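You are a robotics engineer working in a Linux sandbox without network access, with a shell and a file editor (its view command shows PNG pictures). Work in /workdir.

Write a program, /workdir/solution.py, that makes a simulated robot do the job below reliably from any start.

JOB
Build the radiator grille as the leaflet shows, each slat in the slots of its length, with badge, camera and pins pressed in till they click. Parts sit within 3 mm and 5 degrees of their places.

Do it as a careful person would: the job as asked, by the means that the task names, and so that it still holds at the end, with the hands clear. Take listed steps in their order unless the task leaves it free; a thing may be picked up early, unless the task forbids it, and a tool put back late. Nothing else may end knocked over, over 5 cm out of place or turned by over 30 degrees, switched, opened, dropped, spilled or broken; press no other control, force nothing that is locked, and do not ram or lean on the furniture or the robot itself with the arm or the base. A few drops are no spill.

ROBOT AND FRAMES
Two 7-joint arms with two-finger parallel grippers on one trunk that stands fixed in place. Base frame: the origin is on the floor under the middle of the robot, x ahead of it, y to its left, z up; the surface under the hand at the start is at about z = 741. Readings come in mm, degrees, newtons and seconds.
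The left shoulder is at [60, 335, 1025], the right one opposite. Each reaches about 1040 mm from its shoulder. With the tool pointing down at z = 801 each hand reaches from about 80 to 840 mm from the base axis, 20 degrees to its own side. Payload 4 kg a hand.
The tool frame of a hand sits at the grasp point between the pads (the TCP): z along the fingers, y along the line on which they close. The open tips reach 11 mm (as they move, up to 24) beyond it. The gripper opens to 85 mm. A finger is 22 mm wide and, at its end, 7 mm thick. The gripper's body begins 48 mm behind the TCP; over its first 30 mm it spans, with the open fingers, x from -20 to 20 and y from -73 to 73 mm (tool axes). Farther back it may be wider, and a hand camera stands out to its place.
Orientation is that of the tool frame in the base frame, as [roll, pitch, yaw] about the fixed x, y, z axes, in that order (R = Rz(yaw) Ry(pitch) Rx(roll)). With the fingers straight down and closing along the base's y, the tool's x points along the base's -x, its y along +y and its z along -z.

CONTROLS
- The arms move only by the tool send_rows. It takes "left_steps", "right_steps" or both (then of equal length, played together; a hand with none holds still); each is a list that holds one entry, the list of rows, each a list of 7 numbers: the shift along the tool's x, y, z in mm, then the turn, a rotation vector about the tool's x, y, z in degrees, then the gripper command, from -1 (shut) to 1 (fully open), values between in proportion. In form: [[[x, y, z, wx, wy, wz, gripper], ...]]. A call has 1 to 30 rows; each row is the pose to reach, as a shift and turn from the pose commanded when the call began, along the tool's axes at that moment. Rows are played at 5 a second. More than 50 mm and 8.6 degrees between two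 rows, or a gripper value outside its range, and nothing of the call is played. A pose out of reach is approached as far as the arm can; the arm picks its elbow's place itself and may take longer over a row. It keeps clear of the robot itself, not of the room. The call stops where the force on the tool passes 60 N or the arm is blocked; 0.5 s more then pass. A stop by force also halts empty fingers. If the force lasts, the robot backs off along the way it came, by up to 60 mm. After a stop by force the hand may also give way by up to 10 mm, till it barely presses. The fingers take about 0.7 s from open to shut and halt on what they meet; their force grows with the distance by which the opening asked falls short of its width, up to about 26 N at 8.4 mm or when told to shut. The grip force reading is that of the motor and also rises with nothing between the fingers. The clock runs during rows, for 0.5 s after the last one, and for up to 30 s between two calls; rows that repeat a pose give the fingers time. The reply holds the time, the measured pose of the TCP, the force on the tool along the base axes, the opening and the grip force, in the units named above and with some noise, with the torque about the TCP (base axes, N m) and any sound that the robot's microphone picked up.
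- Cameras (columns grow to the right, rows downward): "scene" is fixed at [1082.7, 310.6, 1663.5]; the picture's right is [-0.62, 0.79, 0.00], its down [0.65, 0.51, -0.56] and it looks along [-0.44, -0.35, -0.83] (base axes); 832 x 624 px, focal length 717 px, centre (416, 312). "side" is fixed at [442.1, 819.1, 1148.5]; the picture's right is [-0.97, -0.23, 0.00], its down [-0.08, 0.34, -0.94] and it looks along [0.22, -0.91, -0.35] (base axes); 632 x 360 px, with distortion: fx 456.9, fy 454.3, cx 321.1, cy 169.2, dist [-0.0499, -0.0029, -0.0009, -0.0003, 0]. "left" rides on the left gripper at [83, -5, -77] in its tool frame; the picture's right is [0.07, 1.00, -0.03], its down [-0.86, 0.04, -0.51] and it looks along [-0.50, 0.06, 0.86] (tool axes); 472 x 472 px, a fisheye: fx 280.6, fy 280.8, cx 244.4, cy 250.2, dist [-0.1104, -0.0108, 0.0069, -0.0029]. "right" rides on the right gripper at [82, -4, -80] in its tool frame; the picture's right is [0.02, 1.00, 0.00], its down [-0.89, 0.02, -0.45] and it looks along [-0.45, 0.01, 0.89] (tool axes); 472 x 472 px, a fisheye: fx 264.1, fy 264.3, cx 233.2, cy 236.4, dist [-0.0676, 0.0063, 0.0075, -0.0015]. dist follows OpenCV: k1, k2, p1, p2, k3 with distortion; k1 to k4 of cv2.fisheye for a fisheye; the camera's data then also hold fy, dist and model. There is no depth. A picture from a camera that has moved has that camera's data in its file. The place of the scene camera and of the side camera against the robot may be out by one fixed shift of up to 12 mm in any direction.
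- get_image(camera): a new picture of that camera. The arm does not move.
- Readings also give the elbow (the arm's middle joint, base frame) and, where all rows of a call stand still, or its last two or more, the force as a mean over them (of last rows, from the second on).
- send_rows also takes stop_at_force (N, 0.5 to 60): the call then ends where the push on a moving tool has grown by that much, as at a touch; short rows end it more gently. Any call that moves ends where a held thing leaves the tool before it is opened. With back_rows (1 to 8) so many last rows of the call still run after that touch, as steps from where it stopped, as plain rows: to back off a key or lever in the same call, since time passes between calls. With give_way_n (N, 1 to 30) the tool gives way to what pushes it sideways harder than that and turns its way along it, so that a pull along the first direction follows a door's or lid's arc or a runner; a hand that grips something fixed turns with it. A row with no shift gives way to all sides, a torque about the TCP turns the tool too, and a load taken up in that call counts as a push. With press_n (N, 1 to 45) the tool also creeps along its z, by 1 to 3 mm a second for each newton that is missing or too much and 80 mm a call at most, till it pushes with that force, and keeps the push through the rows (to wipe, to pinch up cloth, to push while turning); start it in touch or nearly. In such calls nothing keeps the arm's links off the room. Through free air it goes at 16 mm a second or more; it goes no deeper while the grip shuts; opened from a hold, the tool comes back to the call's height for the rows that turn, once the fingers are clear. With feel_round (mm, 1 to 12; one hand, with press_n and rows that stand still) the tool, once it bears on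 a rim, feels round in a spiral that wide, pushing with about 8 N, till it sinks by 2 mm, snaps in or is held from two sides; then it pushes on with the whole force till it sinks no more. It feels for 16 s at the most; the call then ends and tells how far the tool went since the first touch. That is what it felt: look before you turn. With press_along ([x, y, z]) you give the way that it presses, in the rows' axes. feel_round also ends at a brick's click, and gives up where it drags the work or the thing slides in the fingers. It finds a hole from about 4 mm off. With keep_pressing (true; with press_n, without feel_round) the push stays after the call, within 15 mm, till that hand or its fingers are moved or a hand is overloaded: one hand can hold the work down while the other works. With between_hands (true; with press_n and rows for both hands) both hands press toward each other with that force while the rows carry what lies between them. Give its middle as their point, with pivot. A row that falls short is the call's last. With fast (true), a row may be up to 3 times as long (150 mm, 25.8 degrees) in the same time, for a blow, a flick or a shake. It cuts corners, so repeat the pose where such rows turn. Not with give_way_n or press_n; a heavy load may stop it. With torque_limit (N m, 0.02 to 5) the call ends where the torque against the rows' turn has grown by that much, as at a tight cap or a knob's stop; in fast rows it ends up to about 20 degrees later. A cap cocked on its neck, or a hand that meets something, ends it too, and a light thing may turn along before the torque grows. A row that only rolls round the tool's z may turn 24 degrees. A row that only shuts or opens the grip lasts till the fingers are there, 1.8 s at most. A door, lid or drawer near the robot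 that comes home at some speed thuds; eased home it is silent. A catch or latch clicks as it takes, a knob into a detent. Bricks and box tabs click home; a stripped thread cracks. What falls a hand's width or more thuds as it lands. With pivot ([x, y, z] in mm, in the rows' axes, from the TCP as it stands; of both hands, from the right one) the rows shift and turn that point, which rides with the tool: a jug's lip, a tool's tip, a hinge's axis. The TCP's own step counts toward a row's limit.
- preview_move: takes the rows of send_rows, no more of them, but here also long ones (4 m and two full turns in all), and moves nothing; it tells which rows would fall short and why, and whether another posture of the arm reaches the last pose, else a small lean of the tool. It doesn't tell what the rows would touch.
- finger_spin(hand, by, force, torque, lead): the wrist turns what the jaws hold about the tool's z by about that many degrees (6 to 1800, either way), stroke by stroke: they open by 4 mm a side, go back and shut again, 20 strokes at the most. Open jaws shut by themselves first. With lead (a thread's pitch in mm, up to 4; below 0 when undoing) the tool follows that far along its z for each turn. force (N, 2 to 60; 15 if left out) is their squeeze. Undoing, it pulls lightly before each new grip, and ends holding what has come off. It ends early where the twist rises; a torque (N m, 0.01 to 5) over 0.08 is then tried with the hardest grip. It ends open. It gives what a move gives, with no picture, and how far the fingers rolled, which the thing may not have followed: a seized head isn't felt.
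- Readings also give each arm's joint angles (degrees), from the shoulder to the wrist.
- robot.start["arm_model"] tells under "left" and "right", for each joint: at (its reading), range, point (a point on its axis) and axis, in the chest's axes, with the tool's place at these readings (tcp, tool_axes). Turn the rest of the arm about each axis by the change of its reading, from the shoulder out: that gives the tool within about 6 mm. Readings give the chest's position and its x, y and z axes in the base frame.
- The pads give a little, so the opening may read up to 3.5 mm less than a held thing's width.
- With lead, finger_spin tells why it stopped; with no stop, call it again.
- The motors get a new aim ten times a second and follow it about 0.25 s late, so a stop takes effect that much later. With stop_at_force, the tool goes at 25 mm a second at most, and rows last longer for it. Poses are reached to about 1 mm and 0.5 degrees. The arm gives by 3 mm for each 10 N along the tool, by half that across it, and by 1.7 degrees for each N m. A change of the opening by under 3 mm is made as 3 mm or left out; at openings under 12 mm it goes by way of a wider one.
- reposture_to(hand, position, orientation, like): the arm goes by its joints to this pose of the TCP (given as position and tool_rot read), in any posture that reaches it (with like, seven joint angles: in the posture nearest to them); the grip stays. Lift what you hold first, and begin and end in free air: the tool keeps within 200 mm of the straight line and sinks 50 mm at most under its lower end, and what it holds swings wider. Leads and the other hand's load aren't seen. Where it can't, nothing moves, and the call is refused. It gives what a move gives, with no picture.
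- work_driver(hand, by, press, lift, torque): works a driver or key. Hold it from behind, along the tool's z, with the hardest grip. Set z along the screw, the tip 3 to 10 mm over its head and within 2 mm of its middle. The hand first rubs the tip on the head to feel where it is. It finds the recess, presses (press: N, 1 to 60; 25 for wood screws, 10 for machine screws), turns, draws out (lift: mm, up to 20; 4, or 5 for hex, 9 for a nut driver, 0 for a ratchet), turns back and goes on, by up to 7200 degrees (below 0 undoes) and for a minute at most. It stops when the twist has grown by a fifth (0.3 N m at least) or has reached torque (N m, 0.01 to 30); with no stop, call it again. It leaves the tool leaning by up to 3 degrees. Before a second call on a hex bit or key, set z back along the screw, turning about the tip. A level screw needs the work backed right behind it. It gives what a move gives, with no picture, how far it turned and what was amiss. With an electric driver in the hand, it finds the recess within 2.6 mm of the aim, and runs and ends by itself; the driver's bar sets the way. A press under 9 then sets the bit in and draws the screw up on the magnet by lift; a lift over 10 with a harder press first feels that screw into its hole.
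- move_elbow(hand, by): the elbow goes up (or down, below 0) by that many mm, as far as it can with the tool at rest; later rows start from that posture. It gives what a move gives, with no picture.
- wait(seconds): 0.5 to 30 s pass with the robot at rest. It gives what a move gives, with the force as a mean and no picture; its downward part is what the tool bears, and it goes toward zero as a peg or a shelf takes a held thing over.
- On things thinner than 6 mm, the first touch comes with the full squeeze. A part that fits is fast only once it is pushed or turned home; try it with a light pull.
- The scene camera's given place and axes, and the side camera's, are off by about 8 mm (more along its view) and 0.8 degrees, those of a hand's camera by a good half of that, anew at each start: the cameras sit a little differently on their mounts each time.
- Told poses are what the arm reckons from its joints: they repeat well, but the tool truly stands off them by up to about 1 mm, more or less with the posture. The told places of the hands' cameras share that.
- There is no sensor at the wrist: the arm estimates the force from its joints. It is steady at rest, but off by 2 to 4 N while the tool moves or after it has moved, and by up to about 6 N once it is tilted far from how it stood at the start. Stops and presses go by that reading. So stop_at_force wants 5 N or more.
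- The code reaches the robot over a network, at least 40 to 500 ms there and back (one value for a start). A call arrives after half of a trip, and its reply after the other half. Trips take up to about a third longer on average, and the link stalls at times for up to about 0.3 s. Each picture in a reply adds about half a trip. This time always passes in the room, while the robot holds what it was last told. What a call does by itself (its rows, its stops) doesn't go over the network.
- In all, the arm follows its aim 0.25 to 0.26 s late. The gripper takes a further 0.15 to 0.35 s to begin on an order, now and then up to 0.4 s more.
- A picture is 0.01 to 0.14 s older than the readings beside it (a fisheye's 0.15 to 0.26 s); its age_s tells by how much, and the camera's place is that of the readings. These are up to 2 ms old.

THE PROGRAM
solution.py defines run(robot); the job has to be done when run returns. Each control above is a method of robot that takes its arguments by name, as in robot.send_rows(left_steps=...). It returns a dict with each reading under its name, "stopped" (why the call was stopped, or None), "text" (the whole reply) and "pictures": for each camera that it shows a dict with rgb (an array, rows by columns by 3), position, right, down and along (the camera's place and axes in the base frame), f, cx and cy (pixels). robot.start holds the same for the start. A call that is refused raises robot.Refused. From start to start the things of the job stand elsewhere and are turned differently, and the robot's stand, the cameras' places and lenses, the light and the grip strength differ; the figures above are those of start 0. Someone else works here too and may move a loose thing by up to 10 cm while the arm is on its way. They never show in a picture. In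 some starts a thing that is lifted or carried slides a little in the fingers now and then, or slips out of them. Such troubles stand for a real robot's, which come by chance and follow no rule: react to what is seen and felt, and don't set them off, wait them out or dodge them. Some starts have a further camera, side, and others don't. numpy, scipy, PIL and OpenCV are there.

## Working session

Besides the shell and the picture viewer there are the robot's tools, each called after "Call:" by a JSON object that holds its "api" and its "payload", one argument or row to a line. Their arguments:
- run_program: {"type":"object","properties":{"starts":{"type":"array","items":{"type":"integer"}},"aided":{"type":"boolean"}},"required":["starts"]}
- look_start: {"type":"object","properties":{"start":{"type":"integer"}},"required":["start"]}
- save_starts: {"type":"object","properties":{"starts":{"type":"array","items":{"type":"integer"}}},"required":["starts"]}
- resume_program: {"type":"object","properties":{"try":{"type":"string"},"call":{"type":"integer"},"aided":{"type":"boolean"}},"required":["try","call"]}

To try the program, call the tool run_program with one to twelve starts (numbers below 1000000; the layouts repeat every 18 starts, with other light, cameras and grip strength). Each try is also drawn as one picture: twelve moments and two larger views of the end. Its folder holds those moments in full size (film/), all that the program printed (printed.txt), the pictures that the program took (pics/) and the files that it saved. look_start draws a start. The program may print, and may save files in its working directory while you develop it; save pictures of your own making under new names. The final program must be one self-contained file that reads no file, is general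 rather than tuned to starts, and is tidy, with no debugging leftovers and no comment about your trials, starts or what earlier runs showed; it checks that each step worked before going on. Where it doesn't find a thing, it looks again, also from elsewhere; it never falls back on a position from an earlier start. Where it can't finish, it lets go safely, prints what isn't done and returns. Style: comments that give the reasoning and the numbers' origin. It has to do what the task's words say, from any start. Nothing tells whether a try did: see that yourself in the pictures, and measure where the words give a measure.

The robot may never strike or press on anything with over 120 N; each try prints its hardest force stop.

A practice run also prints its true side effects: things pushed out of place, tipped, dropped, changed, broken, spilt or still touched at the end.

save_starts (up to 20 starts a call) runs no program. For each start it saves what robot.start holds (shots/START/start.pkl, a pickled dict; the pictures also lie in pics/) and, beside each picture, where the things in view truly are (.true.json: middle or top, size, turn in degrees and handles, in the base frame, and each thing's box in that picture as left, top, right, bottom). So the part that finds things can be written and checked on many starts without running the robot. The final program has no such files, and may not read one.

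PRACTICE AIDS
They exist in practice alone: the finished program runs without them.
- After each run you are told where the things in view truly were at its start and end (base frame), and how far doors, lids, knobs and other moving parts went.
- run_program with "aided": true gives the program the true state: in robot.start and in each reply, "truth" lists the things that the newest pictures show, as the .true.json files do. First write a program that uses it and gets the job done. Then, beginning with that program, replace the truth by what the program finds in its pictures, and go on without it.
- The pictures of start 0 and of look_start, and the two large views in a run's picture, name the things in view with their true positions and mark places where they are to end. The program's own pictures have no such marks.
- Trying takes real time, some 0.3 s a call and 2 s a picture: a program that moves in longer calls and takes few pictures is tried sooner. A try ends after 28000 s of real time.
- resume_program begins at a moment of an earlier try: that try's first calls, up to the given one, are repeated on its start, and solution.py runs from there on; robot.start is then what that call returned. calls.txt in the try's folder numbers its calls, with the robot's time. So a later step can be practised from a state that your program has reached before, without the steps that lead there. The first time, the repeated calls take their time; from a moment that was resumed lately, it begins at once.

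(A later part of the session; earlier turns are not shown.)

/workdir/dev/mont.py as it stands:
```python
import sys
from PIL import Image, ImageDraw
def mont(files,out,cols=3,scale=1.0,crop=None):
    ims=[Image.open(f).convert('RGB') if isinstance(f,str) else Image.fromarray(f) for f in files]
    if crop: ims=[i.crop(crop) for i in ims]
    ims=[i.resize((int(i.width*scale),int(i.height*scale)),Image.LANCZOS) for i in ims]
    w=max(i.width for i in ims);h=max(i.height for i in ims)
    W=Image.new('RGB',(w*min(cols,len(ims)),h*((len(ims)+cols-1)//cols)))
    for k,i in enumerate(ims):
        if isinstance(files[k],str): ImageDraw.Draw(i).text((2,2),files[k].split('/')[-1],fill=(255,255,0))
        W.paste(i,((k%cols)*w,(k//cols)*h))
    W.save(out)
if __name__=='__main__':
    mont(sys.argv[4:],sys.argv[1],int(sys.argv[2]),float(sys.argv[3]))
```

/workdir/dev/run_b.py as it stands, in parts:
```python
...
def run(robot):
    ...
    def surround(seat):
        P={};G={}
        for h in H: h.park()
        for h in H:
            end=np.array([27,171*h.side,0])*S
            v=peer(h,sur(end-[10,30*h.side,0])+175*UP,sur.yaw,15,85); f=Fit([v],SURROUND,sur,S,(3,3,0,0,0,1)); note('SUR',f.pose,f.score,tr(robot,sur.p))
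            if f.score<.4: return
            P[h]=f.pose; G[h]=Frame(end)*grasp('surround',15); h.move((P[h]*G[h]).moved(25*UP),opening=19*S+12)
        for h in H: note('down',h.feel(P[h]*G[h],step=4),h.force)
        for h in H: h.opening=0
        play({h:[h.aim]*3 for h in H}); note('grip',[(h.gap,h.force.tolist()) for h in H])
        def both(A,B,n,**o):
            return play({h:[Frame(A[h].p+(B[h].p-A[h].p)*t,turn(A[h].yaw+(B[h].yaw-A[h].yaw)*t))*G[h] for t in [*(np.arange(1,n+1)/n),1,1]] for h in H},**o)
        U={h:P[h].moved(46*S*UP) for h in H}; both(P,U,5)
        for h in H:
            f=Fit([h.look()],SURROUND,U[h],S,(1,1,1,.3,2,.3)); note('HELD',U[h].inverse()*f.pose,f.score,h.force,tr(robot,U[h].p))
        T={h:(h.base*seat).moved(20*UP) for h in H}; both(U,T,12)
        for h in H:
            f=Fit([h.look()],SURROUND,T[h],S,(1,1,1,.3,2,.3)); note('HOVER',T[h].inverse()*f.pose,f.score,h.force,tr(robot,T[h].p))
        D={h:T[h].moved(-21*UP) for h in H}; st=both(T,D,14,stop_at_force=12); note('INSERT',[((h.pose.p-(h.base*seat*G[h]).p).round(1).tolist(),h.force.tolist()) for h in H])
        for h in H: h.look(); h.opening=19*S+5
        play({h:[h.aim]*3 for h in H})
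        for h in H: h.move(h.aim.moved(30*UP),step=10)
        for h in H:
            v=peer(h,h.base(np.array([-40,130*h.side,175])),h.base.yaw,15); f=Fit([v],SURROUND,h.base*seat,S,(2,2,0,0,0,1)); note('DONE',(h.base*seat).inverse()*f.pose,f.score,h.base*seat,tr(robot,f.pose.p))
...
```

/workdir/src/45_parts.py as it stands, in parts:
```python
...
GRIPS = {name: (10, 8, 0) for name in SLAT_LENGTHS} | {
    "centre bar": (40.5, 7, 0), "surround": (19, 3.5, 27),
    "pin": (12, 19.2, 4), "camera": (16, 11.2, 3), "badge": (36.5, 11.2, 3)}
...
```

```bash
cd /workdir && cat dev/lib.py dev/spy.py dev/build.py; for s in 0 1 5 14; do echo == $s; grep -E "^ ?[0-9.]* ?(SUR|DROP|NO WAY)|SUR|DROP" runs/009_start$s/notes.txt | cut -c1-260; tail -6 runs/009_start$s/notes.txt | cut -c1-260; done
```

```text
"""offline: the program's names, plus loading of runs"""
import sys,os,glob,pickle,json,time
sys.path.insert(0,'/workdir/dev')
from build import source
from mont import mont
_p=f'/tmp/sol_{os.getpid()}.py'; open(_p,'w').write(source().replace('_run = run','_run = globals().get("run")'))
exec(compile(open(_p).read(),_p,'exec'))
from PIL import Image
np.set_printoptions(suppress=True,linewidth=170,precision=2)
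_F=sys.stdout
class Replay:
    replay_marker=True
    class Refused(Exception): pass
    class End(BaseException): pass
    def __init__(s,d):
        s.d=d if d.startswith('/') else '/workdir/runs/'+d
        s.start,s.calls=pickle.load(open(s.d+'/log.pkl','rb')); s.i=0
        fs=sorted((f for f in glob.glob(s.d+'/pics/*.png') if not os.path.basename(f).startswith('000_')),key=lambda f:int(os.path.basename(f).split('_')[0]))
        idx=[i for i,c in enumerate(s.calls) if c[0]=='get_image']
        s.files=dict(zip(idx,fs[len(fs)-len(idx):] if len(fs)>len(idx) else fs))
    def reply(s,i):
        n,kw,r=s.calls[i]
        if n=='get_image':
            r=dict(r,pictures={c:dict(p,rgb=np.array(Image.open(s.files[i]).convert('RGB'))) for c,p in r['pictures'].items()})
        return r
    def __getattr__(s,name):
        def call(**kw):
            if s.i>=len(s.calls) or s.calls[s.i][0]!=name: raise s.End(f'replay ends at {s.i}')
            s.i+=1
            r=s.reply(s.i-1)
            if 'refused' in r: raise s.Refused(r['refused'])
            return r
        return call
def load(d,upto=10**9,only=None):
    """hands and {call number: View}"""
    r=Replay(d); H={n:Hand(r,n) for n in('left','right')}; V={}
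    for i,(n,kw,rep) in enumerate(r.calls[:upto]):
        if n=='get_image' and kw['camera'] in H:
            if only is not None and i+1 not in only and len(H[kw['camera']].mounts)>10: continue
            r.i=i; V[i+1]=H[kw['camera']].look(); V[i+1].truth=rep.get('truth')
        elif 'left_position' in rep:
            for h in H.values(): h.read(rep)
    return r,H,V
def truth(start):
    d={}
    for f in glob.glob(f'/workdir/shots/{start%18}/pics/*.true.json'):
        for t in json.load(open(f))['things']: d[(t['name'],tuple(t['centre']))]=t
    return list(d.values())
def top(view,frame,box,res=.2,gamma=.6,ticks=10,axes=((0,-1,0),(1,0,0))):
    """rectified picture; right=-y, up=x of the frame; box=(u0,u1,v0,v1)"""
    us=np.arange(box[0],box[1],res); vs=np.arange(box[3],box[2],-res)
    P=frame(us[None,:,None]*np.array(axes[0],float)+vs[:,None,None]*np.array(axes[1],float))
    im=cv2.remap(view.rgb,view.project(P).astype(np.float32),None,cv2.INTER_CUBIC)
    im=(255*(im/255.)**gamma).astype(np.uint8)
    if ticks:
      for v in range(int(np.ceil(box[2]/ticks))*ticks,int(box[3])+1,ticks):
        r=int(round((box[3]-v)/res)); cv2.putText(im,str(v),(0,r+4),0,.35,(0,0,255))
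        for u in range(int(np.ceil(box[0]/ticks))*ticks,int(box[1])+1,ticks):
            k=int(round((u-box[0])/res)); cv2.circle(im,(k,r),1,(0,255,255),-1); cv2.putText(im,str(u),(k-10,10),0,.35,(0,0,255))
    return im
def overlay(view,fit_or_shape,pose=None,scale=None,zoom=3,pad=15,hiders=(),gamma=.7,crop=True):
    shape=fit_or_shape
    f=find_edges(view,shape,pose,scale,1.2,hiders)
    im=cv2.resize((255*(view.rgb/255.)**gamma).astype(np.uint8),None,fx=zoom,fy=zoom,interpolation=cv2.INTER_CUBIC)
    if not len(f): return im
    P=pose(f[:,:3]*scale); uv=(view.project(P)+.5)*zoom-.5; miss=((P-f[:,3:6])*f[:,6:9]).sum(1)
    for (u,v),m,c,px in zip(uv,miss,f[:,10],f[:,9]):
        cv2.circle(im,(int(round(u)),int(round(v))),1,(0,255,0) if c>.5 and abs(m)<max(.7,1.2*px) else (255,0,0),-1)
    if not crop: return im
    a=np.maximum(uv.min(0)-pad*zoom,0).astype(int); b=(uv.max(0)+pad*zoom).astype(int)
    return np.ascontiguousarray(im[a[1]:b[1],a[0]:b[0]])
def survey(s):
    H,V=pickle.load(open(f'/tmp/sv{s}.pkl','rb'))
    for v in V.values(): v.sheen=v.rgb[...,2]-np.float32(.45)*v.rgb[...,0]; v.toned=None
    return [v for v in V.values() if v.gap>50],np.mean([h.table for h in H.values()])
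def loadrun(d,**k):
    r,H,V=load(d,**k); st=pickle.load(open(r.d+'/state.pkl','rb'))
    for n,h in H.items(): h.correction=Frame(*st['corr'][n]); h.base=Frame(*st['base'][n])
    return r,H,V,st
def measured(view,shape,pose,scale,hiders=(),reach=1.5):
    """rows: model point (3), seen point at the same height (2), mirrored to y>=0"""
    f=find_edges(view,shape,pose,scale,reach,hiders); f=f[f[:,10]>.7]
    e=pose.local(view.camera.p)/scale; q=pose.local(f[:,3:6])/scale
    q=e+(q-e)*((f[:,2]-e[2])/(q[:,2]-e[2]))[:,None]
    return np.column_stack([f[:,:3],q[:,:2]])
def fold(M): M=M.copy(); s=np.where(M[:,1]<0,-1,1); M[:,1]*=s; M[:,4]*=s; return M
def fitcircle(M,c,r=5):
    q=M[norm(M[:,:2]-c)<r][:,3:]
    return least_squares(lambda x:norm(q-x[:2])-x[2],[*c,r*.7],loss='soft_l1',f_scale=.3).x
def fitpoly(M,half,z):
    """moves the corners of a half outline onto the seen points"""
    half=np.array(half,float); M=M[np.abs(M[:,2]-z)<.01]
    def segs(h): o=mirrored([tuple(p) for p in h]); return o,np.roll(o,-1,0)
    a,b=segs(half); t=np.clip(((M[:,None,:2]-a)*(b-a)).sum(-1)/((b-a)**2).sum(-1),0,1); d=norm(a+t[...,None]*(b-a)-M[:,None,:2]); k=d.argmin(1); ok=d.min(1)<.1; q=M[ok,3:]; k=k[ok]
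    def res(x):
        h=half+x.reshape(-1,2)*np.column_stack([np.ones(len(half)),half[:,1]!=0]); a,b=segs(h); u=unit(b-a)[k]; w=q-a[k]
        return np.r_[u[:,0]*w[:,1]-u[:,1]*w[:,0],x*.3]
    return (half+least_squares(res,np.zeros(half.size),loss='soft_l1',f_scale=.3).x.reshape(-1,2)).round(1).tolist()


# ---- development harness (not part of the final program) ----
import pickle as _pickle, traceback as _tb, time as _time
_F = None
_CALLS = []
def note(*a):
    global _F
    if _F is None: _F = open('notes.txt', 'w')
    f = lambda v: (np.round(v, 2).tolist() if isinstance(v, (np.ndarray, float, np.floating)) else
                   f'<{np.round(v.p, 2).tolist()} {v.yaw:.2f}>' if isinstance(v, Frame) else v)
    print(f'[{len(_CALLS)}]', *map(f, a), file=_F, flush=True)
class _Spy:
    def __init__(s, robot):
        s._r = robot; s.start = robot.start; s.Refused = robot.Refused; s.truth = robot.start.get('truth')
    def __getattr__(s, name):
        def call(**kw):
            try: r = getattr(s._r, name)(**kw)
            except s._r.Refused as e:
                _CALLS.append((name, kw, {'refused': str(e)})); note('REFUSED', name, e); raise
            k = dict(r); k['pictures'] = {c: {a: b for a, b in p.items() if a != 'rgb'} for c, p in (r.get('pictures') or {}).items()}
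            _CALLS.append((name, kw, k))
            if r.get('truth') and name == 'get_image': s.truth = r['truth']
            ex = {a: b for a, b in r.items() if a not in s.start and 'allow' not in a and 'mean force' not in a and a not in ('taken', 'truth')}
            ex = {a: b for a, b in ex.items() if not a.startswith('stopped in')}
            if ex or r.get('stopped'): note('  reply', (r.get('stopped') or '').split(';')[0].replace('the force on the tool changed by as much as was asked', 'touch'), ex or '')
            return r
        return call
_run = run
def run(robot):
    t = _time.process_time()
    try: _run(_Spy(robot))
    except Exception: note(_tb.format_exc()); print('CRASH', _tb.format_exc()[-300:])
    finally:
        note('cpu', _time.process_time() - t)
        if not hasattr(robot, 'replay_marker') or robot.replay_marker is not True:
            _pickle.dump((dict(robot.start, pictures={}), _CALLS), open('log.pkl', 'wb'))
import sys,glob,re
def source(extra=None,final=False):
    s=''.join(open(f).read() for f in sorted(glob.glob('/workdir/src/*.py')))
    if final: return ''.join(l for l in s.splitlines(True) if not re.match(r'\s*note\(',l)).rstrip()+'\n'
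    if extra: s+=open(extra).read()
    return s+open('/workdir/dev/spy.py').read()
if __name__=='__main__':
    a=sys.argv[1] if len(sys.argv)>1 else None
    s=source(None,True) if a=='final' else source(a)
    compile(s,'solution.py','exec'); open('/workdir/solution.py','w').write(s); print(len(s.splitlines()),'lines')
== 0
[95] DROP longest slat <[728.1, 264.9, 824.5] -5.30>
[244] DROP shortest slat <[611.6, -307.4, 824.0] -2.20>
[252] SUR <[500.36, -118.92, 741.21] 0.29> 0.72 ('grille surround', [501.0, -119.0, 747.0], -90.0, 0, [741.0, 752.0])
[255] SUR <[499.57, -118.61, 741.21] 0.35> 0.74 ('grille surround', [501.0, -119.0, 747.0], -90.0, 0, [741.0, 752.0])
    return play({h:[Frame(A[h].p+(B[h].p-A[h].p)*t,turn(A[h].yaw+(B[h].yaw-A[h].yaw)*t))*G[h] for t in [*(np.arange(1,n+1)/n),1,1]] for h in H},**o)
  File "solution.py", line 234, in play
    raise Dropped("a part slipped out of the fingers")
<run_path>.Dropped: a part slipped out of the fingers

[260] cpu 21.7
== 1
[253] SUR <[526.67, -11.0, 747.19] -4.87> 0.8 ('grille surround', [527.0, -11.0, 753.0], -95.0, 0, [747.0, 759.0])
[256] SUR <[526.46, -12.18, 747.19] -4.89> 0.75 ('grille surround', [527.0, -11.0, 753.0], -95.0, 0, [747.0, 759.0])
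    return play({h:[Frame(A[h].p+(B[h].p-A[h].p)*t,turn(A[h].yaw+(B[h].yaw-A[h].yaw)*t))*G[h] for t in [*(np.arange(1,n+1)/n),1,1]] for h in H},**o)
  File "solution.py", line 234, in play
    raise Dropped("a part slipped out of the fingers")
<run_path>.Dropped: a part slipped out of the fingers

[261] cpu 23.19
== 5
[240] SUR <[531.19, -19.39, 747.38] -4.21> 0.77 ('grille surround', [531.0, -20.0, 752.0], -94.0, 0, [747.0, 758.0])
[243] SUR <[530.22, -20.72, 747.38] -4.18> 0.73 ('grille surround', [531.0, -20.0, 752.0], -94.0, 0, [747.0, 758.0])
    return play({h:[Frame(A[h].p+(B[h].p-A[h].p)*t,turn(A[h].yaw+(B[h].yaw-A[h].yaw)*t))*G[h] for t in [*(np.arange(1,n+1)/n),1,1]] for h in H},**o)
  File "solution.py", line 234, in play
    raise Dropped("a part slipped out of the fingers")
<run_path>.Dropped: a part slipped out of the fingers

[248] cpu 22.53
== 14
[254] SUR <[516.5, -58.64, 733.12] -9.39> 0.77 ('grille surround', [518.0, -59.0, 740.0], -99.0, 0, [733.0, 746.0])
[257] SUR <[516.7, -59.6, 733.12] -9.37> 0.78 ('grille surround', [518.0, -59.0, 740.0], -99.0, 0, [733.0, 746.0])
    return play({h:[Frame(A[h].p+(B[h].p-A[h].p)*t,turn(A[h].yaw+(B[h].yaw-A[h].yaw)*t))*G[h] for t in [*(np.arange(1,n+1)/n),1,1]] for h in H},**o)
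  File "solution.py", line 234, in play
    raise Dropped("a part slipped out of the fingers")
<run_path>.Dropped: a part slipped out of the fingers

[262] cpu 25.02
```

View /workdir/start0/pics/000_scene.png

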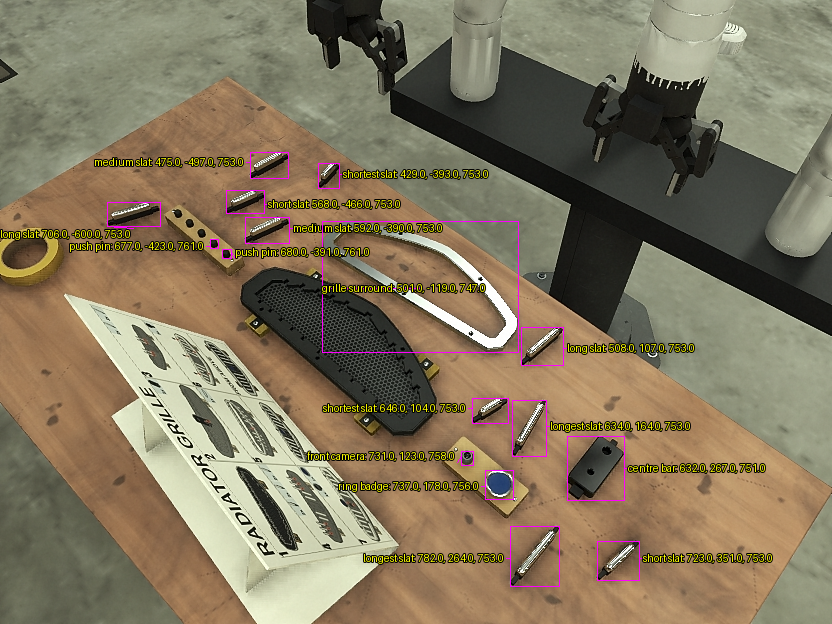

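```bash
cd /workdir && for s in 1 14; do echo == $s; grep -A8 -E "SUR" runs/009_start$s/notes.txt | grep -v File | cut -c1-260 | head -9; done; grep -E "HOVER|HELD" runs/009_start1/notes.txt | cut -c1-200; grep -E "PART|^\[[0-9]+\] \[" runs/009_start5/notes.txt | cut -c1-700 | sed -n '1p;10,12p'; ls runs/009_start1 runs/009_start1/film
```

```text
== 1
[253] SUR <[526.67, -11.0, 747.19] -4.87> 0.8 ('grille surround', [527.0, -11.0, 753.0], -95.0, 0, [747.0, 759.0])
[256] SUR <[526.46, -12.18, 747.19] -4.89> 0.75 ('grille surround', [527.0, -11.0, 753.0], -95.0, 0, [747.0, 759.0])
[258]   reply stopped in row 7 (left hand): touch 
[258] down True [-0.9, 1.2, 2.2]
[259]   reply stopped in row 7 (right hand): touch 
[259] down True [1.5, 0.5, 0.7]
[260] grip [(0.0, [0.19, -0.09, 2.69]), (0.0, [0.96, 0.31, 3.62])]
[261]   reply stopped in row 4 (right hand): the held thing left the tool 
[261] Traceback (most recent call last):
== 14
[254] SUR <[516.5, -58.64, 733.12] -9.39> 0.77 ('grille surround', [518.0, -59.0, 740.0], -99.0, 0, [733.0, 746.0])
[257] SUR <[516.7, -59.6, 733.12] -9.37> 0.78 ('grille surround', [518.0, -59.0, 740.0], -99.0, 0, [733.0, 746.0])
[259]   reply stopped in row 7 (left hand): touch 
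[259] down True [1.9, 0.7, 2.2]
[260]   reply stopped in row 7 (right hand): touch 
[260] down True [-0.5, 0.4, 3.2]
[261] grip [(0.0, [2.12, 0.87, 3.93]), (0.0, [0.39, 1.09, 3.5])]
[262]   reply stopped in row 4 (left hand): the held thing left the tool 
[262] Traceback (most recent call last):
[78] HELD <[0.46, -0.29, -0.51] 0.08> [0.08, -0.68, 0.01] 0.9
[80] HOVER <[0.16, -0.39, -0.21] -0.01> 0.83 held <[1.76, -0.13, -1.45] 0.47> 0.59 [690.01, 9.88, 783.62] ('centre bar', [690.0, 10.0, 793.0], -85.0, 0, [783.0, 804.0])
[94] HELD <[0.1, -0.14, 0.01] -0.10> [-0.1, 0.06, 0.33] 0.92
[96] HOVER <[-0.1, -0.37, -0.03] -0.07> 0.73 held <[1.48, -0.09, -0.31] -0.17> 0.58 [689.82, 54.59, 783.25] ('longest slat', [690.0, 55.0, 796.0], 95.0, 0, [783.0, 809.0])
[110] HELD <[-0.49, -0.36, 0.01] 0.07> [0.07, 0.14, 0.0] 0.88
[112] HOVER <[-0.01, 0.1, -0.09] 0.01> 0.79 held <[1.94, 0.08, -0.19] 0.94> 0.63 [696.88, -33.13, 783.87] ('longest slat', [697.0, -33.0, 797.0], 95.0, 0, [784.0, 809.0])
[126] HELD <[-0.32, -0.97, 0.03] 0.97> [0.97, 0.28, 0.72] 0.84
[128] HOVER <[0.09, -0.61, -0.15] -0.05> 0.71 held <[2.22, 0.31, 0.15] 0.10> 0.56 [691.07, 81.25, 783.33] ('long slat', [691.0, 82.0, 796.0], 94.0, 0, [783.0, 810.0])
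[142] HELD <[0.06, -0.21, 0.04] -0.11> [-0.11, 0.13, 0.22] 0.9
[144] HOVER <[0.22, 0.36, -0.13] 0.03> 0.78 held <[2.83, -0.1, -0.14] -0.57> 0.49 [702.54, -60.07, 782.56] ('long slat', [702.0, -60.0, 795.0], 95.0, 0, [783.0, 808.0])
[159] HELD <[-0.33, -0.17, -0.03] -0.22> [-0.22, 0.04, 0.19] 0.92
[161] HOVER <[0.15, -0.05, 0.04] -0.01> 0.79 held <[1.53, -0.16, -0.63] -0.44> 0.59 [693.32, 109.25, 782.28] ('medium slat', [694.0, 109.0, 795.0], 95.0, 0, [782.0, 808.0])
[175] HELD <[0.1, -0.31, -0.05] 0.02> [0.02, -0.2, -0.03] 0.82
[177] HOVER <[0.24, 0.2, -0.05] 0.04> 0.76 held <[1.53, -0.03, -0.11] 0.92> 0.45 [710.81, -88.06, 783.2] ('medium slat', [711.0, -88.0, 795.0], 94.0, 0, [782.0, 808.0])
[191] HELD <[-0.48, -0.2, -0.04] -0.13> [-0.13, -0.16, 0.26] 0.76
[193] HOVER <[0.14, 0.98, 0.09] -0.00> 0.71 held <[2.49, -0.16, -0.13] -0.15> 0.56 [695.03, 136.75, 783.9] ('short slat', [695.0, 137.0, 796.0], 95.0, 0, [783.0, 809.0])
[207] HELD <[0.58, -0.26, -0.03] 0.02> [0.02, -0.22, 0.06] 0.8
[209] HOVER <[0.12, -0.7, 0.08] 0.01> 0.7 held <[2.95, 0.03, -0.24] 0.48> 0.46 [717.11, -113.87, 783.82] ('short slat', [717.0, -113.0, 796.0], 95.0, 0, [783.0, 809.0])
[224] HELD <[-0.21, -0.23, -0.01] -0.17> [-0.17, -0.11, 0.08] 0.75
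[226] HOVER <[0.13, -0.66, -0.09] 0.06> 0.7 held <[2.65, -0.08, -0.35] 0.32> 0.54 [699.41, 165.04, 783.8] ('shortest slat', [699.0, 165.0, 795.0], -85.0, 0, [782.0, 808.0])
[242] HELD <[0.15, -0.1, -0.02] -0.46> [-0.46, 0.01, -0.08] 0.86
[244] HOVER <[-0.32, 0.01, -0.01] -0.12> 0.65 held <[2.37, -0.0, -0.63] -0.44> 0.44 [726.3, -141.46, 783.2] ('shortest slat', [727.0, -141.0, 795.0], -85.0, 0, [783.0, 808.0])
[52] [np.float64(747.5781878895883), np.float64(747.1905818014766)] <[744.31, -11.04, 770.56] 2.70> 1.01 [('longest slat', [499.0, -357.0]), ('long slat', [518.0, 299.0]), ('centre bar', [530.0, 362.0]), ('shortest slat', [515.0, -261.0]), ('shortest slat', [523.0, 227.0]), ('longest slat', [584.0, -296.0]), ('short slat', [589.0, 196.0]), ('medium slat', [602.0, 440.0]), ('short slat', [612.0, -251.0]), ('medium slat', [629.0, -370.0]), ('long slat', [685.0, 363.0]), ('shortest slat', [819.0, -99.0])]
[206] PART short slat right 15 <[612.0, -251.25, 747.38] -6.19> <[611.54, -251.13, 747.38] -5.65> 0.93 ('short slat', [612.0, -251.0, 759.0], -96.0, 0, [747.0, 770.0])
[223] PART shortest slat left 15 <[523.25, 227.25, 747.38] -21.21> <[523.53, 227.05, 747.38] -20.64> 0.95 ('shortest slat', [523.0, 228.0, 759.0], -110.0, 0, [747.0, 770.0])
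runs/009_start1:
calls.txt
film
film.png
log.pkl
notes.txt
pics
printed.txt
solution.py
state.pkl

runs/009_start1/film:
00_0s.png
01_28s.png
02_55s.png
03_83s.png
04_114s.png
05_168s.png
06_198s.png
07_250s.png
08_313s.png
09_390s.png
10_483s.png
11_581s.png
```

```bash
cd /workdir && sed -i 's/G\[h\]=Frame(end)\*grasp/G[h]=Frame(end*[0,1,0])*grasp/' dev/run_b.py && sed -i 's/"surround": (19, 3.5, 27)/"surround": (19, 3.5, 26)/' src/45_parts.py && python dev/build.py dev/run_b.py
```

```text
1007 lines
```

Call:
{"api": "run_program", "payload": {
  "starts": [4,9,14],
  "aided": true
}}

```text
start 4: the program ran to its end; ended at 789 s after 431 calls; force stops 0; side effects: none; picture: runs/010_start4/film.png
truly, at the start (base frame, mm): longest slat middle [492.0, -463.0, 759.0], turned -107.0 degrees; longest slat middle [562.0, 160.0, 759.0], turned 102.0 degrees; long slat middle [543.0, -313.0, 759.0], turned -94.0 degrees; long slat middle [589.0, -355.0, 759.0], turned -107.0 degrees; medium slat middle [854.0, 205.0, 759.0], turned 54.0 degrees; medium slat middle [597.0, -452.0, 759.0], turned 61.0 degrees; short slat middle [713.0, 324.0, 759.0], turned 69.0 degrees; short slat middle [808.0, -488.0, 759.0], turned 106.0 degrees; shortest slat middle [509.0, 241.0, 759.0], turned 84.0 degrees; shortest slat middle [606.0, 208.0, 759.0], turned -104.0 degrees; centre bar middle [552.0, 336.0, 757.0], turned -123.0 degrees; grille surround middle [508.0, -82.0, 752.0], turned -83.0 degrees; ring badge middle [727.0, 232.0, 763.0], turned -92.0 degrees; front camera middle [725.0, 168.0, 765.0], turned -92.0 degrees; push pin middle [707.0, -334.0, 768.0], turned -92.0 degrees; push pin middle [706.0, -371.0, 768.0], turned -92.0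 degrees
truly, at the end (base frame, mm): longest slat middle [692.0, -136.0, 776.0], turned -92.0 degrees; longest slat middle [695.0, -43.0, 776.0], turned 88.0 degrees; long slat middle [699.0, -14.0, 776.0], turned -92.0 degrees; long slat middle [693.0, -166.0, 776.0], turned -92.0 degrees; medium slat middle [705.0, 15.0, 776.0], turned 88.0 degrees; medium slat middle [697.0, -194.0, 776.0], turned 88.0 degrees; short slat middle [711.0, 43.0, 776.0], turned 88.0 degrees; short slat middle [703.0, -224.0, 776.0], turned 88.0 degrees; shortest slat middle [719.0, 72.0, 776.0], turned 88.0 degrees; shortest slat middle [708.0, -253.0, 776.0], turned -92.0 degrees; centre bar middle [688.0, -90.0, 774.0], turned -92.0 degrees; grille surround middle [689.0, -90.0, 780.0], turned -92.0 degrees; ring badge middle [705.0, -90.0, 784.0], turned -92.0 degrees; front camera middle [725.0, 168.0, 765.0], turned -92.0 degrees; push pin middle [755.0, -92.0, 783.0], turned -92.0 degrees; push pin middle [647.0, 6.0, 783.0], turned -90.0 degrees

start 9: the program ran to its end; ended at 757 s after 429 calls; force stops 0; side effects: none; picture: runs/010_start9/film.png
truly, at the start (base frame, mm): longest slat middle [600.0, 306.0, 751.0], turned -64.0 degrees; longest slat middle [666.0, -227.0, 751.0], turned -82.0 degrees; long slat middle [757.0, 460.0, 751.0], turned 106.0 degrees; long slat middle [441.0, 265.0, 751.0], turned 116.0 degrees; medium slat middle [624.0, -508.0, 751.0], turned -71.0 degrees; medium slat middle [593.0, -276.0, 751.0], turned 120.0 degrees; short slat middle [496.0, -348.0, 751.0], turned 89.0 degrees; short slat middle [563.0, -430.0, 751.0], turned -75.0 degrees; shortest slat middle [568.0, 243.0, 751.0], turned 96.0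 degrees; shortest slat middle [785.0, 266.0, 751.0], turned 123.0 degrees; centre bar middle [467.0, 396.0, 749.0], turned -82.0 degrees; grille surround middle [503.0, 5.0, 745.0], turned -71.0 degrees; ring badge middle [688.0, 307.0, 755.0], turned -87.0 degrees; front camera middle [691.0, 251.0, 756.0], turned -87.0 degrees; push pin middle [719.0, -264.0, 759.0], turned -87.0 degrees; push pin middle [721.0, -297.0, 759.0], turned -87.0 degrees
truly, at the end (base frame, mm): longest slat middle [681.0, 27.0, 766.0], turned -87.0 degrees; longest slat middle [686.0, -54.0, 766.0], turned -87.0 degrees; long slat middle [683.0, 53.0, 766.0], turned 93.0 degrees; long slat middle [690.0, -79.0, 766.0], turned 93.0 degrees; medium slat middle [695.0, -104.0, 766.0], turned -87.0 degrees; medium slat middle [686.0, 78.0, 766.0], turned 93.0 degrees; short slat middle [689.0, 103.0, 766.0], turned 93.0 degrees; short slat middle [702.0, -129.0, 766.0], turned -87.0 degrees; shortest slat middle [709.0, -154.0, 766.0], turned 93.0 degrees; shortest slat middle [693.0, 129.0, 766.0], turned 93.0 degrees; centre bar middle [679.0, -13.0, 764.0], turned -87.0 degrees; grille surround middle [680.0, -13.0, 769.0], turned -87.0 degrees; ring badge middle [694.0, -12.0, 772.0], turned -87.0 degrees; front camera middle [691.0, 251.0, 756.0], turned -87.0 degrees; push pin middle [737.0, -10.0, 771.0], turned -87.0 degrees; push pin middle [636.0, 66.0, 771.0], turned -87.0 degrees

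start 14: the program ran to its end; ended at 685 s after 325 calls; force stops 1, the hardest at 81 N; side effects: the hand isn't clear of grille surround; picture: runs/010_start14/film.png
truly, at the start (base frame, mm): longest slat middle [613.0, 204.0, 746.0], turned -79.0 degrees; longest slat middle [557.0, -359.0, 746.0], turned -89.0 degrees; long slat middle [660.0, -280.0, 746.0], turned 75.0 degrees; long slat middle [584.0, -424.0, 746.0], turned -106.0 degrees; medium slat middle [795.0, 363.0, 746.0], turned -99.0 degrees; medium slat middle [584.0, 239.0, 746.0], turned -98.0 degrees; short slat middle [548.0, 300.0, 746.0], turned -82.0 degrees; short slat middle [713.0, 443.0, 746.0], turned -72.0 degrees; shortest slat middle [524.0, -308.0, 746.0], turned -73.0 degrees; shortest slat middle [792.0, -447.0, 746.0], turned 119.0 degrees; centre bar middle [570.0, 389.0, 744.0], turned -109.0 degrees; grille surround middle [518.0, -59.0, 740.0], turned -99.0 degrees; ring badge middle [718.0, 293.0, 750.0], turned -89.0 degrees; front camera middle [719.0, 228.0, 752.0], turned -89.0 degrees; push pin middle [730.0, -273.0, 756.0], turned -89.0 degrees; push pin middle [730.0, -311.0, 756.0], turned -89.0 degrees
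truly, at the end (base frame, mm): longest slat middle [700.0, 16.0, 764.0], turned -89.0 degrees; longest slat middle [703.0, -77.0, 764.0], turned -89.0 degrees; long slat middle [704.0, 45.0, 764.0], turned 91.0 degrees; long slat middle [707.0, -106.0, 764.0], turned -89.0 degrees; medium slat middle [708.0, 75.0, 764.0], turned -89.0 degrees; medium slat middle [712.0, -135.0, 764.0], turned -89.0 degrees; short slat middle [718.0, -164.0, 764.0], turned -89.0 degrees; short slat middle [713.0, 104.0, 764.0], turned -89.0 degrees; shortest slat middle [718.0, 133.0, 764.0], turned -88.0 degrees; shortest slat middle [725.0, -193.0, 764.0], turned 91.0 degrees; centre bar middle [698.0, -31.0, 761.0], turned -89.0 degrees; grille surround middle [698.0, -30.0, 767.0], turned -89.0 degrees; ring badge middle [718.0, 293.0, 750.0], turned -89.0 degrees; front camera middle [719.0, 228.0, 752.0], turned -89.0 degrees; push pin middle [764.0, -29.0, 776.0], turned -89.0 degrees; push pin middle [650.0, 62.0, 770.0], turned -83.0 degrees
CRASH e 174, in move
    raise Failed(f"the {self.name} hand didn't get there ({trouble})")
<run_path>.Failed: the right hand didn't get there (stopped in row 2 (right hand): the force on the tool passed its limit at 81 N (the readings are from after the stop); the commanded pose is now the measured one)
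```

```bash
cd /workdir; for s in 4; do echo == $s; sed -n '/SUR/,$p' runs/010_start$s/notes.txt | grep -v File | cut -c1-220 ; done
```

```text
== 4
[257] SUR <[508.17, -81.2, 746.43] 6.55> 0.72 ('grille surround', [508.0, -82.0, 752.0], -83.0, 0, [746.0, 759.0])
[260] SUR <[507.96, -82.58, 746.43] 6.43> 0.76 ('grille surround', [508.0, -82.0, 752.0], -83.0, 0, [746.0, 759.0])
[262] down False [-0.5, -0.3, -1.1]
[263] down False [1.5, 0.0, 0.0]
[264] grip [(21.6, [-0.01, -1.45, -0.79]), (21.6, [0.81, 0.71, 0.8])]
[266] HELD <[-0.85, 0.38, 0.02] 0.15> 0.79 [1.07, -4.44, -2.26] ('grille surround', [508.0, -82.0, 806.0], -83.0, 0, [799.0, 813.0])
[267] HELD <[-0.81, -0.03, -0.18] 0.10> 0.83 [0.2, 2.1, -1.2] ('grille surround', [508.0, -82.0, 806.0], -83.0, 0, [799.0, 813.0])
[269] HOVER <[-1.04, -0.15, -0.24] 0.20> 0.68 [1.73, -3.43, -0.96] ('grille surround', [688.0, -90.0, 798.0], -92.0, 0, [791.0, 805.0])
[270] HOVER <[-0.16, -0.67, -0.08] 0.10> 0.57 [-0.7, 1.83, -3.02] ('grille surround', [688.0, -90.0, 798.0], -92.0, 0, [791.0, 805.0])
[271] INSERT [([0.3, -0.8, 4.1], [-1.19, -2.3, 5.86]), ([0.2, 0.4, 4.2], [-1.63, 0.72, 7.63])]
[278] DONE <[0.63, 1.61, 0.0] 0.21> 0.62 <[688.01, -89.17, 772.31] -2.08> ('centre bar', [689.0, -90.0, 774.0], -92.0, 0, [763.0, 785.0])
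[280] DONE <[0.86, 0.97, -0.0] -0.55> 0.51 <[687.72, -89.73, 772.62] -2.09> ('centre bar', [689.0, -90.0, 774.0], -92.0, 0, [763.0, 785.0])
[284] PART pin right 15 <[706.72, -334.31, 753.39] -2.11> <[707.48, -333.47, 753.39] -2.11> 0.92 ('push pin', [707.0, -334.0, 768.0], -92.0, 0, [752.0, 785.0])
[286] down False [-0.27, 0.14, 0.68] [0.1, -2.6, 1.1] 22.7
[287] grip 11.74 [1.26, -2.85, 1.63]
[289] HELD <[0.87, -0.09, -0.02] 0.01> [0.01, -0.12, -0.06] 0.86
[291] HOVER <[0.16, -0.08, -0.06] 0.03> 0.32 held <[0.84, -0.02, -0.34] 0.01> 0.6 [714.28, -92.77, 798.72] ('push pin', [715.0, -93.0, 813.0], -92.0, 1, [797.0, 829.0])
[291] HOST <[-0.23, -0.87, -0.0] 0.15> 0.6
[294]   reply stopped in row 17 (right hand): touch 
[294] INSERT True [0.79, 0.92, 10.76] [5.22, -0.73, -6.43] 0
[300]   reply stopped in row 14 (right hand): touch 
[300] TOUCH True [0.88, -0.21, 12.37] [2.53, -0.67, 0.76] 0
[301]   reply  {'heard': 'snap'}
[301] PRESS [3.38, 0.19, 5.47] [-7.56, -4.26, 28.28] 0
[305] DONE <[754.62, -93.05, 764.51] -1.94> ('push pin', [755.0, -92.0, 783.0], -92.0, 1, [766.0, 799.0])
[308] PART pin right 15 <[705.36, -371.15, 753.39] -2.11> <[705.77, -370.91, 753.39] -2.11> 0.92 ('push pin', [706.0, -371.0, 768.0], -92.0, 0, [752.0, 785.0])
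[310] down False [-0.06, -0.21, 0.68] [1.8, -3.0, 2.8] 22.4
[311] grip 11.74 [1.34, -3.24, 2.84]
[313] HELD <[1.07, -0.05, -0.03] 0.01> [0.01, -0.13, -0.04] 0.9
[315] HOVER <[-0.01, -0.61, -0.15] 0.05> 0.52 held <[0.91, -0.06, -0.33] 0.01> 0.9 [607.75, 5.17, 797.68] ('push pin', [608.0, 5.0, 812.0], -92.0, 1, [796.0, 828.0])
[315] HOST <[-0.11, -0.26, 0.0] 0.23> 0.4
[318]   reply stopped in row 18 (right hand): touch 
[318] INSERT True [0.4, 0.75, 9.96] [0.62, 2.38, -0.86] 0
[324]   reply stopped in row 15 (right hand): touch 
[324] TOUCH True [1.5, 0.62, 11.37] [0.35, 2.16, 0.5] 0
[325] PRESS [3.8, 1.42, 9.57] [-7.71, -3.64, 30.25] 0
[327]   reply  {'heard': 'snap'}
[329] DONE <[647.0, 4.82, 764.51] -1.87> ('push pin', [647.0, 6.0, 783.0], -91.0, 1, [766.0, 799.0])
[332] PART pin right 15 <[704.0, -408.0, 753.39] -2.11> <[704.46, -408.39, 753.39] -2.11> 0.92 ('shortest slat', [708.0, -253.0, 776.0], -92.0, 0, [763.0, 790.0])
[334] down False [-0.35, -0.74, 0.58] [-0.3, -1.1, 2.8] 22.7
[335] grip 11.74 [0.42, -1.51, 1.62]
[337] HELD <[0.89, 0.07, -0.02] 0.01> [0.01, -0.28, 0.06] 0.9
[339] HOVER <[-0.01, 0.47, -0.18] 0.17> 0.59 held <[0.71, 0.03, -0.25] 0.01> 0.9 [599.75, -181.53, 798.78] ('long slat', [693.0, -166.0, 776.0], -92.0, 0, [763.0, 790.0])
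[339] HOST <[0.92, -1.27, 0.0] 0.01> 0.59
[342]   reply stopped in row 13 (right hand): touch 
[342] INSERT True [1.42, 0.82, 16.96] [-0.27, -0.28, 1.15] 0
[348]   reply stopped in row 10 (right hand): touch 
[348] TOUCH True [-0.59, -0.3, 19.27] [2.57, -1.76, 1.23] 0
[349] PRESS [2.11, 0.2, 14.67] [-6.17, -4.44, 32.64] 0
[353] DONE <[641.19, -182.64, 764.51] -2.08> ('long slat', [693.0, -166.0, 776.0], -92.0, 0, [763.0, 790.0])
[356] PART pin right 20 <[702.64, -444.85, 753.39] -2.11> <[703.21, -445.39, 753.39] -2.11> 0.92 ('shortest slat', [708.0, -253.0, 776.0], -92.0, 0, [763.0, 790.0])
[358] down False [-0.3, 0.03, 0.5] [0.2, -1.3, 3.3] 23.2
[359] grip 11.74 [0.5, -1.69, 2.62]
[361] HELD <[0.79, 0.21, -0.02] -0.00> [-0.0, -0.18, -0.16] 0.76
[363] HOVER <[-0.39, 0.23, -0.0] 0.01> 0.65 held <[0.58, 0.17, -0.3] 0.00> 0.62 [721.17, 55.9, 797.57] ('short slat', [711.0, 43.0, 776.0], 88.0, 0, [763.0, 790.0])
[363] HOST <[0.06, 1.08, 0.0] -0.08> 0.74
[366]   reply stopped in row 11 (right hand): touch 
[366] INSERT True [0.75, -0.79, 20.18] [-0.45, -2.27, 0.27] 0
[372]   reply stopped in row 11 (right hand): touch 
[372] TOUCH True [2.83, 1.36, 18.88] [-3.28, 1.97, 2.11] 0
[373]   reply stopped in row 10 (right hand): the arm was blocked (hand on something outside) {'stops so far': 1}
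[373] PRESS [17.73, 13.96, 5.78] [-0.62, 4.69, 24.0] 0
[375]   reply  {'stops so far': 1}
[376]   reply  {'stops so far': 1}
[377] DONE <[759.46, 57.13, 764.51] -2.17> ('shortest slat', [719.0, 72.0, 776.0], 88.0, 0, [763.0, 790.0])
[378]   reply  {'stops so far': 1}
[379]   reply  {'stops so far': 1}
[380] PART pin right 15 <[701.28, -481.69, 753.39] -2.11> <[702.04, -483.11, 753.39] -2.11> 0.92 ('shortest slat', [708.0, -253.0, 776.0], -92.0, 0, [763.0, 790.0])
[381]   reply  {'stops so far': 1}
[382]   reply  {'stops so far': 1}
[382] down False [-0.13, -0.41, 0.78] [0.4, -1.8, 2.3] 22.7
[383]   reply  {'stops so far': 1}
[383] grip 11.74 [0.22, -1.9, 3.47]
[384]   reply  {'stops so far': 1}
[385] HELD <[1.48, -0.13, -0.03] 0.01> [0.01, 0.19, -0.08] 0.86
[386]   reply  {'stops so far': 1}
[387] HOVER <[-0.28, 0.48, -0.01] -0.09> 0.51 held <[0.91, 0.1, -0.4] -0.01> 0.27 [708.59, -240.02, 798.35] ('shortest slat', [708.0, -253.0, 776.0], -92.0, 0, [763.0, 790.0])
[387] HOST <[-0.13, -1.4, 0.0] 0.05> 0.7
[388]   reply  {'stops so far': 1}
[390]   reply stopped in row 14 (right hand): touch {'stops so far': 1}
[390] INSERT True [0.65, 1.43, 17.16] [3.38, 3.18, 1.13] 0
[392]   reply  {'stops so far': 1}
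[393]   reply  {'stops so far': 1}
[394]   reply  {'stops so far': 1}
[396]   reply stopped in row 10 (right hand): touch {'stops so far': 1}
[396] TOUCH True [0.65, -0.99, 19.47] [0.62, 1.53, 2.12] 0
[397]   reply stopped in row 10 (right hand): the arm was blocked {'stops so far': 2}
[397] PRESS [7.65, 2.31, 9.87] [-2.78, 1.42, 27.9] 0
[399]   reply  {'stops so far': 2}
[400]   reply  {'stops so far': 2}
[401] DONE <[748.35, -241.75, 764.51] -2.04> ('shortest slat', [708.0, -253.0, 776.0], -92.0, 0, [763.0, 790.0])
[402]   reply  {'stops so far': 2}
[403]   reply  {'stops so far': 2}
[404]   reply  {'stops so far': 2}
[405] PART camera left 15 <[724.81, 167.79, 753.39] -2.11> <[722.48, 165.51, 753.39] -2.11> 0.25 ('front camera', [725.0, 168.0, 765.0], -92.0, 0, [752.0, 778.0])
[406]   reply  {'stops so far': 2}
[407]   reply  {'stops so far': 2}
[408] PART badge left 20 <[727.19, 232.21, 753.39] -2.11> <[727.58, 233.14, 753.39] -2.11> 0.5 ('ring badge', [727.0, 232.0, 763.0], -92.0, 0, [752.0, 774.0])
[409]   reply  {'stops so far': 2}
[410]   reply  {'stops so far': 2}
[410] down False [0.37, 0.45, -0.38] [0.1, 0.3, -1.3] 50.9
[411]   reply  {'stops so far': 2}
[411] grip 36.16 [0.98, -1.45, 0.15]
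[412]   reply  {'stops so far': 2}
[413] HELD <[1.0, 0.03, 0.12] 0.00> [0.0, -0.05, 0.04] 0.72
[414]   reply  {'stops so far': 2}
[415] HOVER <[0.63, -0.37, 0.17] 0.09> 0.34 held <[1.33, -0.25, 2.62] 0.02> 0.66 [667.05, -89.81, 806.07] ('ring badge', [667.0, -90.0, 815.0], -92.0, 0, [804.0, 826.0])
[415] HOST <[0.1, -0.39, -0.0] -0.02> 0.73
[416]   reply  {'stops so far': 2}
[418]   reply stopped in row 11 (left hand): touch {'stops so far': 2}
[418] INSERT True [0.0, -0.67, 10.13] [-0.41, -1.05, -0.56] 0
[420]   reply  {'stops so far': 2}
[421]   reply  {'stops so far': 2}
[422]   reply  {'stops so far': 2}
[424]   reply stopped in row 16 (left hand): touch {'stops so far': 2}
[424] TOUCH True [0.63, 0.03, 4.13] [-0.5, 0.26, 1.29] 0
[425]   reply  {'heard': 'snap', 'stops so far': 2}
[425] PRESS [0.03, -0.17, 2.53] [-14.49, 9.67, 31.55] 0
[427]   reply  {'stops so far': 2}
[428]   reply  {'stops so far': 2}
[429] DONE <[706.85, -90.24, 772.89] -2.10> ('ring badge', [705.0, -90.0, 784.0], -92.0, 0, [773.0, 794.0])
[430]   reply  {'stops so far': 2}
[431] cpu 24.3
```

```bash
cd /workdir && for s in 14; do echo == $s; sed -n '/SUR/,$p' runs/010_start$s/notes.txt | grep -v File | cut -c1-220 | head -50; done
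```

```text
== 14
[254] SUR <[516.62, -58.84, 733.04] -9.38> 0.75 ('grille surround', [518.0, -59.0, 740.0], -99.0, 0, [733.0, 746.0])
[257] SUR <[516.48, -59.4, 733.04] -9.36> 0.78 ('grille surround', [518.0, -59.0, 740.0], -99.0, 0, [733.0, 746.0])
[259] down False [0.9, 2.2, 3.1]
[260] down False [-0.6, -0.4, 1.7]
[261] grip [(21.6, [1.08, 1.01, 3.61]), (21.6, [-0.92, 0.99, 1.83])]
[263] HELD <[-0.62, -0.37, -0.34] 0.14> 0.81 [0.4, -1.2, 0.23] ('grille surround', [517.0, -59.0, 792.0], -99.0, 0, [785.0, 799.0])
[264] HELD <[-0.72, -0.57, -0.27] -0.04> 0.81 [0.25, 3.03, -2.59] ('grille surround', [517.0, -59.0, 792.0], -99.0, 0, [785.0, 799.0])
[266] HOVER <[-1.12, 0.46, -0.1] 0.07> 0.5 [0.12, -3.43, -1.53] ('grille surround', [696.0, -30.0, 785.0], -89.0, 0, [778.0, 791.0])
[267] HOVER <[-0.93, -0.62, -0.3] -0.05> 0.75 [-1.46, 3.03, -2.03] ('grille surround', [697.0, -30.0, 785.0], -89.0, 0, [778.0, 792.0])
[268] INSERT [([0.3, -0.7, 4.6], [-2.84, -0.1, 8.92]), ([0.2, 0.7, 3.6], [-2.22, 2.89, 6.33])]
[275] DONE <[0.51, 0.82, 0.0] -0.10> 0.62 <[696.07, -31.03, 758.97] 1.03> ('centre bar', [698.0, -31.0, 761.0], -89.0, 0, [750.0, 772.0])
[277] DONE <[0.44, -1.08, 0.0] 0.13> 0.62 <[696.26, -30.84, 759.96] 0.99> ('centre bar', [698.0, -31.0, 761.0], -89.0, 0, [750.0, 772.0])
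[281] PART pin right 15 <[728.45, -274.21, 740.01] 1.20> <[729.19, -273.95, 740.01] 1.20> 0.92 ('push pin', [730.0, -273.0, 756.0], -89.0, 0, [740.0, 772.0])
[283] down False [-0.1, 0.57, 0.99] [-2.0, -0.1, 4.4] 23.1
[284] grip 11.78 [-1.15, 0.13, 5.43]
[286] HELD <[0.55, -0.16, -0.01] 0.00> [0.0, -0.11, 0.14] 0.91
[288] HOVER <[-0.21, 0.03, -0.06] 0.01> 0.25 held <[0.39, -0.01, -0.16] -0.01> 0.42 [724.05, -29.7, 786.63] ('push pin', [724.0, -29.0, 801.0], -89.0, 1, [785.0, 817.0])
[288] HOST <[0.18, -1.51, 0.0] 0.11> 0.75
[291]   reply stopped in row 18 (right hand): touch 
[291] INSERT True [0.02, 1.39, 10.07] [-0.41, 1.37, 0.89] 0
[297]   reply stopped in row 15 (right hand): touch 
[297] TOUCH True [0.72, -0.0, 11.24] [-0.11, 1.7, 1.08] 0
[298]   reply stopped in row 10 (right hand): the arm was blocked {'stops so far': 1}
[298] PRESS [5.82, 1.0, 10.74] [-9.43, -2.87, 29.17] 0
[300]   reply  {'stops so far': 1}
[301]   reply  {'stops so far': 1}
[302] DONE <[763.88, -31.18, 751.82] 1.10> ('push pin', [764.0, -29.0, 776.0], -89.0, 1, [760.0, 792.0])
[303]   reply  {'stops so far': 1}
[304]   reply  {'stops so far': 1}
[305] PART pin right 15 <[729.23, -311.11, 740.01] 1.20> <[729.98, -311.23, 740.01] 1.20> 0.92 ('push pin', [730.0, -311.0, 756.0], -89.0, 0, [740.0, 772.0])
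[306]   reply  {'stops so far': 1}
[307]   reply  {'stops so far': 1}
[307] down False [0.02, -0.15, 0.89] [-0.5, 1.1, 3.9] 23.1
[308]   reply  {'stops so far': 1}
[308] grip 11.78 [-1.73, 0.78, 4.79]
[309]   reply  {'stops so far': 1}
[310] HELD <[1.11, -0.27, -0.02] 0.00> [0.0, 0.13, 0.08] 0.91
[311]   reply  {'stops so far': 1}
[312] HOVER <[-0.06, -0.7, -0.18] 0.22> 0.48 held <[1.08, -0.27, -0.31] 0.00> 0.91 [609.56, 62.31, 785.34] ('push pin', [610.0, 62.0, 800.0], -89.0, 3, [783.0, 816.0])
[312] HOST <[0.76, 1.11, 0.0] 0.03> 0.64
[313]   reply  {'stops so far': 1}
[315]   reply stopped in row 11 (right hand): touch {'stops so far': 1}
[315] INSERT True [-0.11, -0.58, 19.27] [-0.77, 0.24, -0.39] 0
[317]   reply  {'stops so far': 1}
[318]   reply  {'stops so far': 1}
[319]   reply  {'stops so far': 1}
[321]   reply stopped in row 11 (right hand): touch {'stops so far': 1}
[321] TOUCH True [1.89, 0.44, 18.44] [1.18, 0.11, -0.15] 0
[322]   reply  {'stops so far': 1}
[322] PRESS [4.99, 3.64, 14.44] [-4.06, -4.03, 27.48] 0
```

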